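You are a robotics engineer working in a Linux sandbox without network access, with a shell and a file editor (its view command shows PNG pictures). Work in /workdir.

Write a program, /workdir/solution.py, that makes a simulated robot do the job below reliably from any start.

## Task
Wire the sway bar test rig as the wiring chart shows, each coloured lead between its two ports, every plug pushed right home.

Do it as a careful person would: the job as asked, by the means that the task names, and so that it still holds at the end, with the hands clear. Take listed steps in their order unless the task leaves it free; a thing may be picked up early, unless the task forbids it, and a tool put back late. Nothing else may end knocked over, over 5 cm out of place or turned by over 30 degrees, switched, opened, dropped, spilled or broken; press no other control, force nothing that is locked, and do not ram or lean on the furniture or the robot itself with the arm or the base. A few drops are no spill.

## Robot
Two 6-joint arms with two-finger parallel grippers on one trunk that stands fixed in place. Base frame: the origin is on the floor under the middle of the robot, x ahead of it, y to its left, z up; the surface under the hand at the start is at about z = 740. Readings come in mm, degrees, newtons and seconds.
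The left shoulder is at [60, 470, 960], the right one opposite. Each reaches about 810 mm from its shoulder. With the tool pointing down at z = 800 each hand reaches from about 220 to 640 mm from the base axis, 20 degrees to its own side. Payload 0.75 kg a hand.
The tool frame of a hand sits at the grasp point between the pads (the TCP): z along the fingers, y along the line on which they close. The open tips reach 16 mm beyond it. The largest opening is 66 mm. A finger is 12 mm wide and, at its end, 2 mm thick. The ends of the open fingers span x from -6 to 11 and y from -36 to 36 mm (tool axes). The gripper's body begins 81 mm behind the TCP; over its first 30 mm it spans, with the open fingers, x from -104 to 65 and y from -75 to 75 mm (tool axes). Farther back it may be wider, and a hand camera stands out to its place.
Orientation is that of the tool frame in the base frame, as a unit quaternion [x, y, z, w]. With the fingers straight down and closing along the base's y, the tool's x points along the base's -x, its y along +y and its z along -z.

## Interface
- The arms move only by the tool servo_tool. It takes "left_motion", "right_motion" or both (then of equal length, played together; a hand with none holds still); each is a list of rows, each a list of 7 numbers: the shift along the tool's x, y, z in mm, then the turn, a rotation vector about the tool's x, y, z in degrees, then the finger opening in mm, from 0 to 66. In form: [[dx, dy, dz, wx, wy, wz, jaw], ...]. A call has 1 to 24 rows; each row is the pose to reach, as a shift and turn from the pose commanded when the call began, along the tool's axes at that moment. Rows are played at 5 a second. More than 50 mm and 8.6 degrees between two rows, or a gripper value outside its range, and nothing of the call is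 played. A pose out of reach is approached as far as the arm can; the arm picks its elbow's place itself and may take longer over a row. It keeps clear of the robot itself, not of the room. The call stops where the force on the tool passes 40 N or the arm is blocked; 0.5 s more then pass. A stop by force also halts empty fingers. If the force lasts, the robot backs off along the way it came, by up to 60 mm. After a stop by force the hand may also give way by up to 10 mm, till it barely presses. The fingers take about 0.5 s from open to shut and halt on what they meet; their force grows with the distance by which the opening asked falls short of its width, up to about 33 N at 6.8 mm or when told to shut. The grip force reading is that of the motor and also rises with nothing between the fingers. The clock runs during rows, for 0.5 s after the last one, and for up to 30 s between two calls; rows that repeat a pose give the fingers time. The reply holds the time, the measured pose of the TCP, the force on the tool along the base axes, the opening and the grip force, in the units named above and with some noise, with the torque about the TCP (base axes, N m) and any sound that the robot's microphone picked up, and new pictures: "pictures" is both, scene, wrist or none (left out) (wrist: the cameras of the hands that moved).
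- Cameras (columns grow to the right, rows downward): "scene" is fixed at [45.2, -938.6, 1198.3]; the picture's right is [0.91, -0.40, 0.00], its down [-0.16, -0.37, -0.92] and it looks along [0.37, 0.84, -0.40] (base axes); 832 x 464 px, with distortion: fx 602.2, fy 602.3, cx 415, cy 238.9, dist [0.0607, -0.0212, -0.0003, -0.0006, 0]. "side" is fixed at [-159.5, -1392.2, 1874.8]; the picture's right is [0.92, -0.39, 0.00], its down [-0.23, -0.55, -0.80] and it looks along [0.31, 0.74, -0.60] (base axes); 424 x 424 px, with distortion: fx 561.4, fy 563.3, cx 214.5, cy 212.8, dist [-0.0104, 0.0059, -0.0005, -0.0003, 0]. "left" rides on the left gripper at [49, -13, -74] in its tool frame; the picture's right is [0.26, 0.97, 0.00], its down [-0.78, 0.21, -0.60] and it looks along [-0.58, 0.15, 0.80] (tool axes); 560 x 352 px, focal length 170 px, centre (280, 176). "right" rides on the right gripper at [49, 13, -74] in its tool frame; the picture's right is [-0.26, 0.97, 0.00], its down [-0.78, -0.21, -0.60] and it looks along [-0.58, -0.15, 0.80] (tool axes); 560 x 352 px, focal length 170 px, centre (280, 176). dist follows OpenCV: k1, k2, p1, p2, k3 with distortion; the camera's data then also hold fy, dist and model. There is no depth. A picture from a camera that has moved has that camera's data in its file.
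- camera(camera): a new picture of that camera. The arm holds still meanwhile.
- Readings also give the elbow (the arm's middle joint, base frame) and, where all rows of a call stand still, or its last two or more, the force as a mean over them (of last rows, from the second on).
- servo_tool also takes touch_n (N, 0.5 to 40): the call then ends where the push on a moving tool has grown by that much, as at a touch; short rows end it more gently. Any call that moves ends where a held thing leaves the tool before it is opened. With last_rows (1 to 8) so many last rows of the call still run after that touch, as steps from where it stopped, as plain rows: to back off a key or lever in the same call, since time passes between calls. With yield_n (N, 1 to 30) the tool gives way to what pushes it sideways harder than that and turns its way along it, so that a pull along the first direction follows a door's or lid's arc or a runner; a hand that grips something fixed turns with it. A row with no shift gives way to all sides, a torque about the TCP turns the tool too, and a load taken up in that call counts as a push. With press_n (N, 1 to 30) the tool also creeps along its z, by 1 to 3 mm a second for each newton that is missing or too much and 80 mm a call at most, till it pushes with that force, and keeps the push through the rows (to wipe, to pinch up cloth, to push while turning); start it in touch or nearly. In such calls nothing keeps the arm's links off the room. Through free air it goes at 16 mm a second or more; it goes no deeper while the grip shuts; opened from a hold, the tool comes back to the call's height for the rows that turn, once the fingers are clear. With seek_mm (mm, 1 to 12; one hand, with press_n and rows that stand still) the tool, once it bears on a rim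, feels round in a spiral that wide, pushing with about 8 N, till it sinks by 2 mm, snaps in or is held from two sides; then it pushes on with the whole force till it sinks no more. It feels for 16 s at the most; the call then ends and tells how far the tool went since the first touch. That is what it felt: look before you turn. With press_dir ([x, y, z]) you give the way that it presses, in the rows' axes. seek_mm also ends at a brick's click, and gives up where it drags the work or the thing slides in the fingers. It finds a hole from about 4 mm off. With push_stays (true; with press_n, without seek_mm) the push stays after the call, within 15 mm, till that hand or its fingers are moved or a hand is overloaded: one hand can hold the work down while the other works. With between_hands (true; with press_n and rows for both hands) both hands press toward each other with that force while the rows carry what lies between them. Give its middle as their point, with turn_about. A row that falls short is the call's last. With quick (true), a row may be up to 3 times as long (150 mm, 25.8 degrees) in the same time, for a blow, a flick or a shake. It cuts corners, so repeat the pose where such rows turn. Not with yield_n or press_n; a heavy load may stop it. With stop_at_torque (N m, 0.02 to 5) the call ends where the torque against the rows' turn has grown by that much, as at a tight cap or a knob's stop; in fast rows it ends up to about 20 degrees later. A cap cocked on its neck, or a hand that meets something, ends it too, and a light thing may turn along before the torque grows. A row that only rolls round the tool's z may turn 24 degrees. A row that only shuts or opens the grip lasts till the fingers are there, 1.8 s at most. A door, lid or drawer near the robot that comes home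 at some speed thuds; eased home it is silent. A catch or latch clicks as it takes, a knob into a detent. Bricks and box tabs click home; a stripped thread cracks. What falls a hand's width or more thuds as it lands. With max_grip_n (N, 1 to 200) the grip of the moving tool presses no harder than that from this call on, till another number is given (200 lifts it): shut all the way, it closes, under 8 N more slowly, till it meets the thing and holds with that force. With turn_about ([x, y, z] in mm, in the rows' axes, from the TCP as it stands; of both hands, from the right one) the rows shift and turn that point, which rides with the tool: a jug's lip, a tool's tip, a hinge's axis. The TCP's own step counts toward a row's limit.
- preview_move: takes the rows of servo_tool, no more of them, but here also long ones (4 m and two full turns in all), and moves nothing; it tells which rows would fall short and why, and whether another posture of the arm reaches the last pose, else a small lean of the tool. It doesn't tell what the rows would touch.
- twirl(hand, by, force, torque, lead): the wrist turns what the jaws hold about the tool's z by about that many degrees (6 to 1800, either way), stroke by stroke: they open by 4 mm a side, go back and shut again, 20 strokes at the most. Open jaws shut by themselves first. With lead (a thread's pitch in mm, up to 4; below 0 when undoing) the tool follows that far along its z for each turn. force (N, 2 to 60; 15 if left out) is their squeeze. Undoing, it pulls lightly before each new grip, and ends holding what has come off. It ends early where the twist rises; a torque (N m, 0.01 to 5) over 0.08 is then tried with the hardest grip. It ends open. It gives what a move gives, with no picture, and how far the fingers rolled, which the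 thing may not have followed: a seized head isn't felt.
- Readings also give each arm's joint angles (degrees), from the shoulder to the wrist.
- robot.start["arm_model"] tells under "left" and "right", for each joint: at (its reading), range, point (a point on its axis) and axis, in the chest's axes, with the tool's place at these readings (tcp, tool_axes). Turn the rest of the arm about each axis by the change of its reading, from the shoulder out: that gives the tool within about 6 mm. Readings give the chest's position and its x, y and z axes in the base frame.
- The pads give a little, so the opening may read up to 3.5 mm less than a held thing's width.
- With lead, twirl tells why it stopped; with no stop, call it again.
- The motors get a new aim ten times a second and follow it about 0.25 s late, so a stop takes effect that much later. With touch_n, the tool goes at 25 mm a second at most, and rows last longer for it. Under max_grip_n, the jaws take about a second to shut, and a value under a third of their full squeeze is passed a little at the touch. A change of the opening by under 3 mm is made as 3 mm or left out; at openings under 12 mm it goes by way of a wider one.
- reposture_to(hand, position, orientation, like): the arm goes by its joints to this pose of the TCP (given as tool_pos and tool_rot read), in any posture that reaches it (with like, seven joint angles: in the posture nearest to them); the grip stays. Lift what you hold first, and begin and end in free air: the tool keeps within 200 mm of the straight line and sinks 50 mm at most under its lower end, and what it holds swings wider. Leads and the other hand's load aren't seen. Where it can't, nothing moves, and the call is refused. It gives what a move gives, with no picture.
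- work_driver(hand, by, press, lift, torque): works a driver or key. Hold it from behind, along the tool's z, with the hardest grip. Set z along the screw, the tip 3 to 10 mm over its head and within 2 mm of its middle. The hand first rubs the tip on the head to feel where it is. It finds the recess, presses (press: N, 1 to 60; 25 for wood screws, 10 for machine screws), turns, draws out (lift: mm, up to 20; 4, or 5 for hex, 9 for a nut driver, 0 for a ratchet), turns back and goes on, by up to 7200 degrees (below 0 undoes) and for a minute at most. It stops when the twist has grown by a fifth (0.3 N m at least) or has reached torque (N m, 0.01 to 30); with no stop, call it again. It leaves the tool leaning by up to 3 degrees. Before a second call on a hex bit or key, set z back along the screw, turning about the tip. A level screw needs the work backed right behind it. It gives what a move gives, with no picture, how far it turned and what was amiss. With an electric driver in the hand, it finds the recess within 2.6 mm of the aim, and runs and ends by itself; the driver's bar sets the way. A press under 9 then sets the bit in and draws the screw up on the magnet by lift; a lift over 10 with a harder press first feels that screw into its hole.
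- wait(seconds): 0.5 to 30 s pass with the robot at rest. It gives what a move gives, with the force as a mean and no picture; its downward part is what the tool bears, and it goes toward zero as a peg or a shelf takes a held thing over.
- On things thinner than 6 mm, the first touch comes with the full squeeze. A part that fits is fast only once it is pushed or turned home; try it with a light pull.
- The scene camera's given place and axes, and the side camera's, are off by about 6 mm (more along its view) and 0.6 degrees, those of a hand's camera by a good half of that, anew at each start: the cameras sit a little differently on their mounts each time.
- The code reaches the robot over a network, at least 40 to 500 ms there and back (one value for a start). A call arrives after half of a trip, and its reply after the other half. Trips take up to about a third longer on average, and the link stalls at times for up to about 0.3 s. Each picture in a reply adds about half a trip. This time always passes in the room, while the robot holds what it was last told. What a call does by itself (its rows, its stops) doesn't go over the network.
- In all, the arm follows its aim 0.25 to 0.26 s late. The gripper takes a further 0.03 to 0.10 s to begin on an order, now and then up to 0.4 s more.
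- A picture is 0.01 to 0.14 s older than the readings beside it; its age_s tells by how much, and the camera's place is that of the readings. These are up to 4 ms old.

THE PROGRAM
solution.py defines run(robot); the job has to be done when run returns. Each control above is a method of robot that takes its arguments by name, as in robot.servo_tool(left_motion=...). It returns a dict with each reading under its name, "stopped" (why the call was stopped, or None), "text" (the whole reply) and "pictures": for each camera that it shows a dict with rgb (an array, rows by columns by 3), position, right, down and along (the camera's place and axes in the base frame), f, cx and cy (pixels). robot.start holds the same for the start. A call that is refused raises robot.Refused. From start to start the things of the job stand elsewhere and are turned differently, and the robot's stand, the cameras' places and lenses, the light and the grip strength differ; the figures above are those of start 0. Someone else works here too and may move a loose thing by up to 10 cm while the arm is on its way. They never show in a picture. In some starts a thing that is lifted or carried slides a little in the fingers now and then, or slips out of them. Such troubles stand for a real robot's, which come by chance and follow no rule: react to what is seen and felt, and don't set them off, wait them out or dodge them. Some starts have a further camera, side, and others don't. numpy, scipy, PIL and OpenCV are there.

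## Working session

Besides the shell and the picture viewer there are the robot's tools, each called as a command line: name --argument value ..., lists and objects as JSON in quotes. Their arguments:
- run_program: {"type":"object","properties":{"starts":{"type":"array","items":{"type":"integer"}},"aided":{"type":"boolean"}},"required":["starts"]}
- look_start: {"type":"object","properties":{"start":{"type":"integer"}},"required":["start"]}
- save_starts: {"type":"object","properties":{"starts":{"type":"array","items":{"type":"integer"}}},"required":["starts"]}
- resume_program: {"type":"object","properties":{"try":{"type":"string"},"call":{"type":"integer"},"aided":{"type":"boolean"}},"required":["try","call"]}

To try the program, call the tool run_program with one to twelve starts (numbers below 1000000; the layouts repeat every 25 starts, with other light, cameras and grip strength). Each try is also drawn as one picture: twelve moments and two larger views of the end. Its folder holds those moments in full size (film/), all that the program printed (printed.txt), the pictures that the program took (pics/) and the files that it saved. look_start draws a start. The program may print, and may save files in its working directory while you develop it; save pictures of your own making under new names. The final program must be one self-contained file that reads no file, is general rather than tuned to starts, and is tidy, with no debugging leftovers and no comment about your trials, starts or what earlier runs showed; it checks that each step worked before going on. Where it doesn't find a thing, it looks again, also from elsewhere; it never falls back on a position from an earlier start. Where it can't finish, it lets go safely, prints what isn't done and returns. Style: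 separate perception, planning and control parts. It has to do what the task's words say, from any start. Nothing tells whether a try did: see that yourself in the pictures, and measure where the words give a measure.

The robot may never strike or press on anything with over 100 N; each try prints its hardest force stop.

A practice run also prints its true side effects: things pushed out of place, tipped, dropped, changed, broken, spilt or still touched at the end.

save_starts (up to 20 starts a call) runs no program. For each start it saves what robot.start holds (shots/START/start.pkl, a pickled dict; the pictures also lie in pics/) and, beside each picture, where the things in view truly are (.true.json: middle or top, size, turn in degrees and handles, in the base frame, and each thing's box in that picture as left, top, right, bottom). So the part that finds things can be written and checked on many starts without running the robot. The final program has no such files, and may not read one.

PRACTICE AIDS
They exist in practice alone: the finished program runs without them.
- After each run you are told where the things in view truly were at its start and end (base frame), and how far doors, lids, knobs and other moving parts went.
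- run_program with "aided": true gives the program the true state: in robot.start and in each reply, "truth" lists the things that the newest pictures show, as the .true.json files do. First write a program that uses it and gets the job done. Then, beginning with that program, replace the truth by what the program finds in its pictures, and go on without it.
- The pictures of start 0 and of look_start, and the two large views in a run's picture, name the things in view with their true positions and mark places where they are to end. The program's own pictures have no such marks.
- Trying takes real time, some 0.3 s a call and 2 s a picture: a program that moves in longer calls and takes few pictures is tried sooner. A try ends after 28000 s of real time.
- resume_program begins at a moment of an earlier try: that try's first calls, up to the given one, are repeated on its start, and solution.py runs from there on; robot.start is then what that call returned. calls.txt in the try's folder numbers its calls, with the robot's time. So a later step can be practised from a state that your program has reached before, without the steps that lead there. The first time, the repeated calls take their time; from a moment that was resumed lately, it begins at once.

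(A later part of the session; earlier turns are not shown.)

run_program --starts '[8,31,27,32,34,36]'

```text
start 8: the program ran to its end; ended at 1005 s after 620 calls; force stops 3, the hardest at 47 N; side effects: none; picture: runs/017_start8/film.png
truly, at the start (base frame, mm): red test lead middle [378.0, 170.0, 744.0]; red plug middle [506.0, 127.0, 747.0], turned -121.0 degrees; red plug middle [469.0, 75.0, 747.0], turned -120.0 degrees; yellow test lead middle [359.0, 188.0, 744.0]; yellow plug middle [470.0, 256.0, 747.0], turned -76.0 degrees; yellow plug middle [494.0, 203.0, 747.0], turned -70.0 degrees; black test lead middle [339.0, -185.0, 743.0]; black plug middle [448.0, -109.0, 747.0], turned -67.0 degrees; black plug middle [470.0, -161.0, 747.0], turned -67.0 degrees; white test lead middle [339.0, -52.0, 743.0]; white plug middle [452.0, 17.0, 747.0], turned -71.0 degrees; white plug middle [470.0, -36.0, 747.0], turned -71.0 degrees; blue test lead middle [270.0, -432.0, 744.0]; blue plug middle [382.0, -364.0, 747.0], turned -75.0 degrees; blue plug middle [408.0, -434.0, 747.0], turned -80.0 degrees; green test lead middle [344.0, -382.0, 743.0]
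truly, at the end (base frame, mm): red test lead middle [417.0, 108.0, 760.0]; red plug middle [528.0, 200.0, 776.0], turned -89.0 degrees; red plug middle [528.0, 75.0, 776.0], turned -90.0 degrees; yellow test lead middle [451.0, 9.0, 779.0]; yellow plug middle [528.0, 155.0, 776.0], turned -90.0 degrees; yellow plug middle [528.0, -140.0, 776.0], turned 46.0 degrees; black test lead middle [406.0, -101.0, 754.0]; black plug middle [528.0, -15.0, 776.0], turned -90.0 degrees; black plug middle [528.0, -185.0, 776.0], turned -90.0 degrees; white test lead middle [424.0, -87.0, 763.0]; white plug middle [527.0, 30.0, 776.0], turned -90.0 degrees; white plug middle [528.0, -230.0, 776.0], turned -90.0 degrees; blue test lead middle [413.0, -339.0, 758.0]; blue plug middle [528.0, -400.0, 776.0], turned -90.0 degrees; blue plug middle [528.0, -275.0, 776.0], turned -90.0 degrees; green test lead middle [427.0, -207.0, 758.0]
All six leads are wired as the chart shows, and all twelve plugs have snapped home.
calls 621 clock 1005.3 real 1515 setbacks 1

start 31: the program ran to its end; ended at 1063 s after 662 calls; force stops 2, the hardest at 40 N; side effects: none; picture: runs/017_start31/film.png
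truly, at the start (base frame, mm): red test lead middle [321.0, 58.0, 744.0]; red plug middle [451.0, 92.0, 747.0], turned -87.0 degrees; red plug middle [450.0, 36.0, 747.0], turned -90.0 degrees; yellow test lead middle [321.0, 234.0, 743.0]; yellow plug middle [451.0, 206.0, 747.0], turned -114.0 degrees; yellow plug middle [428.0, 155.0, 747.0], turned -114.0 degrees; black test lead middle [333.0, -218.0, 743.0]; black plug middle [449.0, -153.0, 747.0], turned -73.0 degrees; black plug middle [466.0, -207.0, 747.0], turned -73.0 degrees; white test lead middle [299.0, -9.0, 744.0]; white plug middle [424.0, -3.0, 747.0], turned -101.0 degrees; white plug middle [429.0, -54.0, 747.0], turned -98.0 degrees; blue test lead middle [328.0, -510.0, 743.0]; blue plug middle [420.0, -415.0, 747.0], turned -56.0 degrees; blue plug middle [451.0, -461.0, 747.0], turned -56.0 degrees; green test lead middle [367.0, -353.0, 743.0]
truly, at the end (base frame, mm): red test lead middle [470.0, 77.0, 771.0]; red plug middle [528.0, 75.0, 776.0], turned -89.0 degrees; red plug middle [528.0, 200.0, 776.0], turned -89.0 degrees; yellow test lead middle [447.0, 3.0, 768.0]; yellow plug middle [528.0, -140.0, 776.0], turned -91.0 degrees; yellow plug middle [528.0, 155.0, 776.0], turned -89.0 degrees; black test lead middle [405.0, -103.0, 756.0]; black plug middle [528.0, -15.0, 776.0], turned -89.0 degrees; black plug middle [528.0, -185.0, 776.0], turned -90.0 degrees; white test lead middle [421.0, -93.0, 754.0]; white plug middle [528.0, 30.0, 776.0], turned -91.0 degrees; white plug middle [528.0, -230.0, 776.0], turned -90.0 degrees; blue test lead middle [413.0, -337.0, 758.0]; blue plug middle [528.0, -400.0, 776.0], turned -90.0 degrees; blue plug middle [528.0, -275.0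, 776.0], turned -90.0 degrees; green test lead middle [474.0, -166.0, 772.0]
All six leads are wired as the chart shows, and all twelve plugs have snapped home.
calls 663 clock 1062.9 real 1925 setbacks 1

start 27: the program ran to its end; ended at 888 s after 564 calls; force stops 0; side effects: none; picture: runs/017_start27/film.png
truly, at the start (base frame, mm): red test lead middle [320.0, 57.0, 744.0]; red plug middle [443.0, 119.0, 747.0], turned -74.0 degrees; red plug middle [447.0, 66.0, 747.0], turned -73.0 degrees; yellow test lead middle [333.0, 138.0, 743.0]; yellow plug middle [434.0, 223.0, 747.0], turned -61.0 degrees; yellow plug middle [462.0, 175.0, 747.0], turned -61.0 degrees; black test lead middle [345.0, -65.0, 744.0]; black plug middle [464.0, -121.0, 747.0], turned -127.0 degrees; black plug middle [432.0, -166.0, 747.0], turned -128.0 degrees; white test lead middle [295.0, -9.0, 744.0]; white plug middle [417.0, 11.0, 747.0], turned -94.0 degrees; white plug middle [431.0, -21.0, 747.0], turned -88.0 degrees; blue test lead middle [347.0, -435.0, 743.0]; blue plug middle [477.0, -409.0, 747.0], turned -91.0 degrees; blue plug middle [476.0, -465.0, 747.0], turned -91.0 degrees; green test lead middle [385.0, -318.0, 743.0]
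truly, at the end (base frame, mm): red test lead middle [423.0, 88.0, 757.0]; red plug middle [528.0, 200.0, 776.0], turned -89.0 degrees; red plug middle [528.0, 75.0, 776.0], turned -90.0 degrees; yellow test lead middle [437.0, 7.0, 773.0]; yellow plug middle [528.0, -140.0, 776.0], turned -90.0 degrees; yellow plug middle [528.0, 155.0, 776.0], turned -89.0 degrees; black test lead middle [406.0, -101.0, 755.0]; black plug middle [528.0, -15.0, 776.0], turned -90.0 degrees; black plug middle [528.0, -185.0, 776.0], turned -90.0 degrees; white test lead middle [420.0, -91.0, 755.0]; white plug middle [528.0, 30.0, 776.0], turned -90.0 degrees; white plug middle [528.0, -230.0, 776.0], turned -90.0 degrees; blue test lead middle [416.0, -323.0, 757.0]; blue plug middle [528.0, -400.0, 776.0], turned -91.0 degrees; blue plug middle [528.0, -275.0, 776.0], turned -90.0 degrees; green test lead middle [427.0, -209.0, 759.0]
All six leads are wired as the chart shows, and all twelve plugs have snapped home.
calls 565 clock 887.5 real 1306 setbacks 0

start 32: the program ran to its end; ended at 986 s after 563 calls; force stops 0; side effects: none; picture: runs/017_start32/film.png
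truly, at the start (base frame, mm): red test lead middle [364.0, 108.0, 743.0]; red plug middle [495.0, 131.0, 747.0], turned -92.0 degrees; red plug middle [493.0, 75.0, 747.0], turned -92.0 degrees; yellow test lead middle [369.0, 245.0, 743.0]; yellow plug middle [496.0, 284.0, 747.0], turned -85.0 degrees; yellow plug middle [501.0, 229.0, 747.0], turned -85.0 degrees; black test lead middle [319.0, -170.0, 758.0]; black plug middle [449.0, -164.0, 747.0], turned -175.0 degrees; black plug middle [438.0, -221.0, 747.0], turned -63.0 degrees; white test lead middle [329.0, -106.0, 743.0]; white plug middle [443.0, -41.0, 747.0], turned -74.0 degrees; white plug middle [462.0, -94.0, 747.0], turned -76.0 degrees; blue test lead middle [351.0, -456.0, 743.0]; blue plug middle [467.0, -393.0, 747.0], turned -74.0 degrees; blue plug middle [483.0, -447.0, 747.0], turned -74.0 degrees; green test lead middle [373.0, -343.0, 743.0]
truly, at the end (base frame, mm): red test lead middle [402.0, 135.0, 756.0]; red plug middle [528.0, 200.0, 776.0], turned -90.0 degrees; red plug middle [528.0, 75.0, 776.0], turned -90.0 degrees; yellow test lead middle [437.0, 6.0, 770.0]; yellow plug middle [528.0, -140.0, 776.0], turned -90.0 degrees; yellow plug middle [528.0, 155.0, 776.0], turned -89.0 degrees; black test lead middle [426.0, -89.0, 761.0]; black plug middle [528.0, -185.0, 776.0], turned -54.0 degrees; black plug middle [528.0, -15.0, 776.0], turned -89.0 degrees; white test lead middle [443.0, -98.0, 761.0]; white plug middle [528.0, -230.0, 776.0], turned -91.0 degrees; white plug middle [528.0, 30.0, 776.0], turned -89.0 degrees; blue test lead middle [413.0, -341.0, 758.0]; blue plug middle [528.0, -400.0, 776.0], turned -90.0 degrees; blue plug middle [528.0, -275.0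, 776.0], turned -90.0 degrees; green test lead middle [427.0, -207.0, 758.0]
All six leads are wired as the chart shows, and all twelve plugs have snapped home.
calls 564 clock 986.3 real 1250 setbacks 0

start 34: the program ran to its end; ended at 956 s after 590 calls; force stops 1, the hardest at 40 N; side effects: none; picture: runs/017_start34/film.png
truly, at the start (base frame, mm): red test lead middle [376.0, 113.0, 743.0]; red plug middle [505.0, 83.0, 747.0], turned -115.0 degrees; red plug middle [481.0, 32.0, 747.0], turned -117.0 degrees; yellow test lead middle [320.0, 209.0, 743.0]; yellow plug middle [461.0, 188.0, 747.0], turned -107.0 degrees; yellow plug middle [428.0, 168.0, 747.0], turned -92.0 degrees; black test lead middle [371.0, -179.0, 743.0]; black plug middle [501.0, -153.0, 747.0], turned -91.0 degrees; black plug middle [500.0, -209.0, 747.0], turned -91.0 degrees; white test lead middle [372.0, -18.0, 743.0]; white plug middle [505.0, -26.0, 747.0], turned -105.0 degrees; white plug middle [490.0, -80.0, 747.0], turned -105.0 degrees; blue test lead middle [336.0, -452.0, 744.0]; blue plug middle [463.0, -411.0, 747.0], turned -83.0 degrees; blue plug middle [467.0, -467.0, 747.0], turned -87.0 degrees; green test lead middle [329.0, -372.0, 743.0]
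truly, at the end (base frame, mm): red test lead middle [446.0, 79.0, 765.0]; red plug middle [528.0, 75.0, 776.0], turned -90.0 degrees; red plug middle [528.0, 200.0, 776.0], turned -90.0 degrees; yellow test lead middle [435.0, 22.0, 758.0]; yellow plug middle [528.0, 155.0, 776.0], turned -90.0 degrees; yellow plug middle [528.0, -140.0, 776.0], turned -90.0 degrees; black test lead middle [406.0, -100.0, 755.0]; black plug middle [528.0, -15.0, 776.0], turned -90.0 degrees; black plug middle [528.0, -185.0, 776.0], turned -90.0 degrees; white test lead middle [434.0, -118.0, 779.0]; white plug middle [528.0, 30.0, 776.0], turned -89.0 degrees; white plug middle [528.0, -230.0, 776.0], turned -90.0 degrees; blue test lead middle [413.0, -340.0, 758.0]; blue plug middle [528.0, -400.0, 776.0], turned -90.0 degrees; blue plug middle [528.0, -275.0, 776.0], turned -90.0 degrees; green test lead middle [428.0, -211.0, 758.0]
All six leads are wired as the chart shows, and all twelve plugs have snapped home.
calls 591 clock 955.5 real 1459 setbacks 0

start 36: the program ran to its end; ended at 896 s after 577 calls; force stops 0; side effects: none; picture: runs/017_start36/film.png
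truly, at the start (base frame, mm): red test lead middle [378.0, 42.0, 744.0]; red plug middle [502.0, 81.0, 747.0], turned -87.0 degrees; red plug middle [505.0, 25.0, 747.0], turned -87.0 degrees; yellow test lead middle [298.0, 105.0, 743.0]; yellow plug middle [428.0, 131.0, 747.0], turned -90.0 degrees; yellow plug middle [428.0, 75.0, 747.0], turned -90.0 degrees; black test lead middle [324.0, -92.0, 743.0]; black plug middle [446.0, -144.0, 747.0], turned -125.0 degrees; black plug middle [414.0, -190.0, 747.0], turned -125.0 degrees; white test lead middle [284.0, 20.0, 743.0]; white plug middle [417.0, 19.0, 747.0], turned -102.0 degrees; white plug middle [405.0, -36.0, 747.0], turned -102.0 degrees; blue test lead middle [403.0, -484.0, 743.0]; blue plug middle [508.0, -403.0, 747.0], turned -65.0 degrees; blue plug middle [532.0, -453.0, 747.0], turned -65.0 degrees; green test lead middle [310.0, -310.0, 743.0]
truly, at the end (base frame, mm): red test lead middle [415.0, 160.0, 760.0]; red plug middle [528.0, 75.0, 776.0], turned -91.0 degrees; red plug middle [528.0, 200.0, 776.0], turned -91.0 degrees; yellow test lead middle [435.0, 5.0, 769.0]; yellow plug middle [528.0, -140.0, 776.0], turned -90.0 degrees; yellow plug middle [528.0, 155.0, 776.0], turned -90.0 degrees; black test lead middle [427.0, -103.0, 753.0]; black plug middle [528.0, -185.0, 776.0], turned -90.0 degrees; black plug middle [528.0, -16.0, 776.0], turned -89.0 degrees; white test lead middle [418.0, -100.0, 757.0]; white plug middle [528.0, 30.0, 776.0], turned -90.0 degrees; white plug middle [528.0, -230.0, 776.0], turned -90.0 degrees; blue test lead middle [413.0, -340.0, 758.0]; blue plug middle [528.0, -400.0, 776.0], turned -90.0 degrees; blue plug middle [528.0, -275.0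, 776.0], turned -90.0 degrees; green test lead middle [483.0, -164.0, 771.0]
All six leads are wired as the chart shows, and all twelve plugs have snapped home.
calls 578 clock 895.7 real 1410 setbacks 0
```

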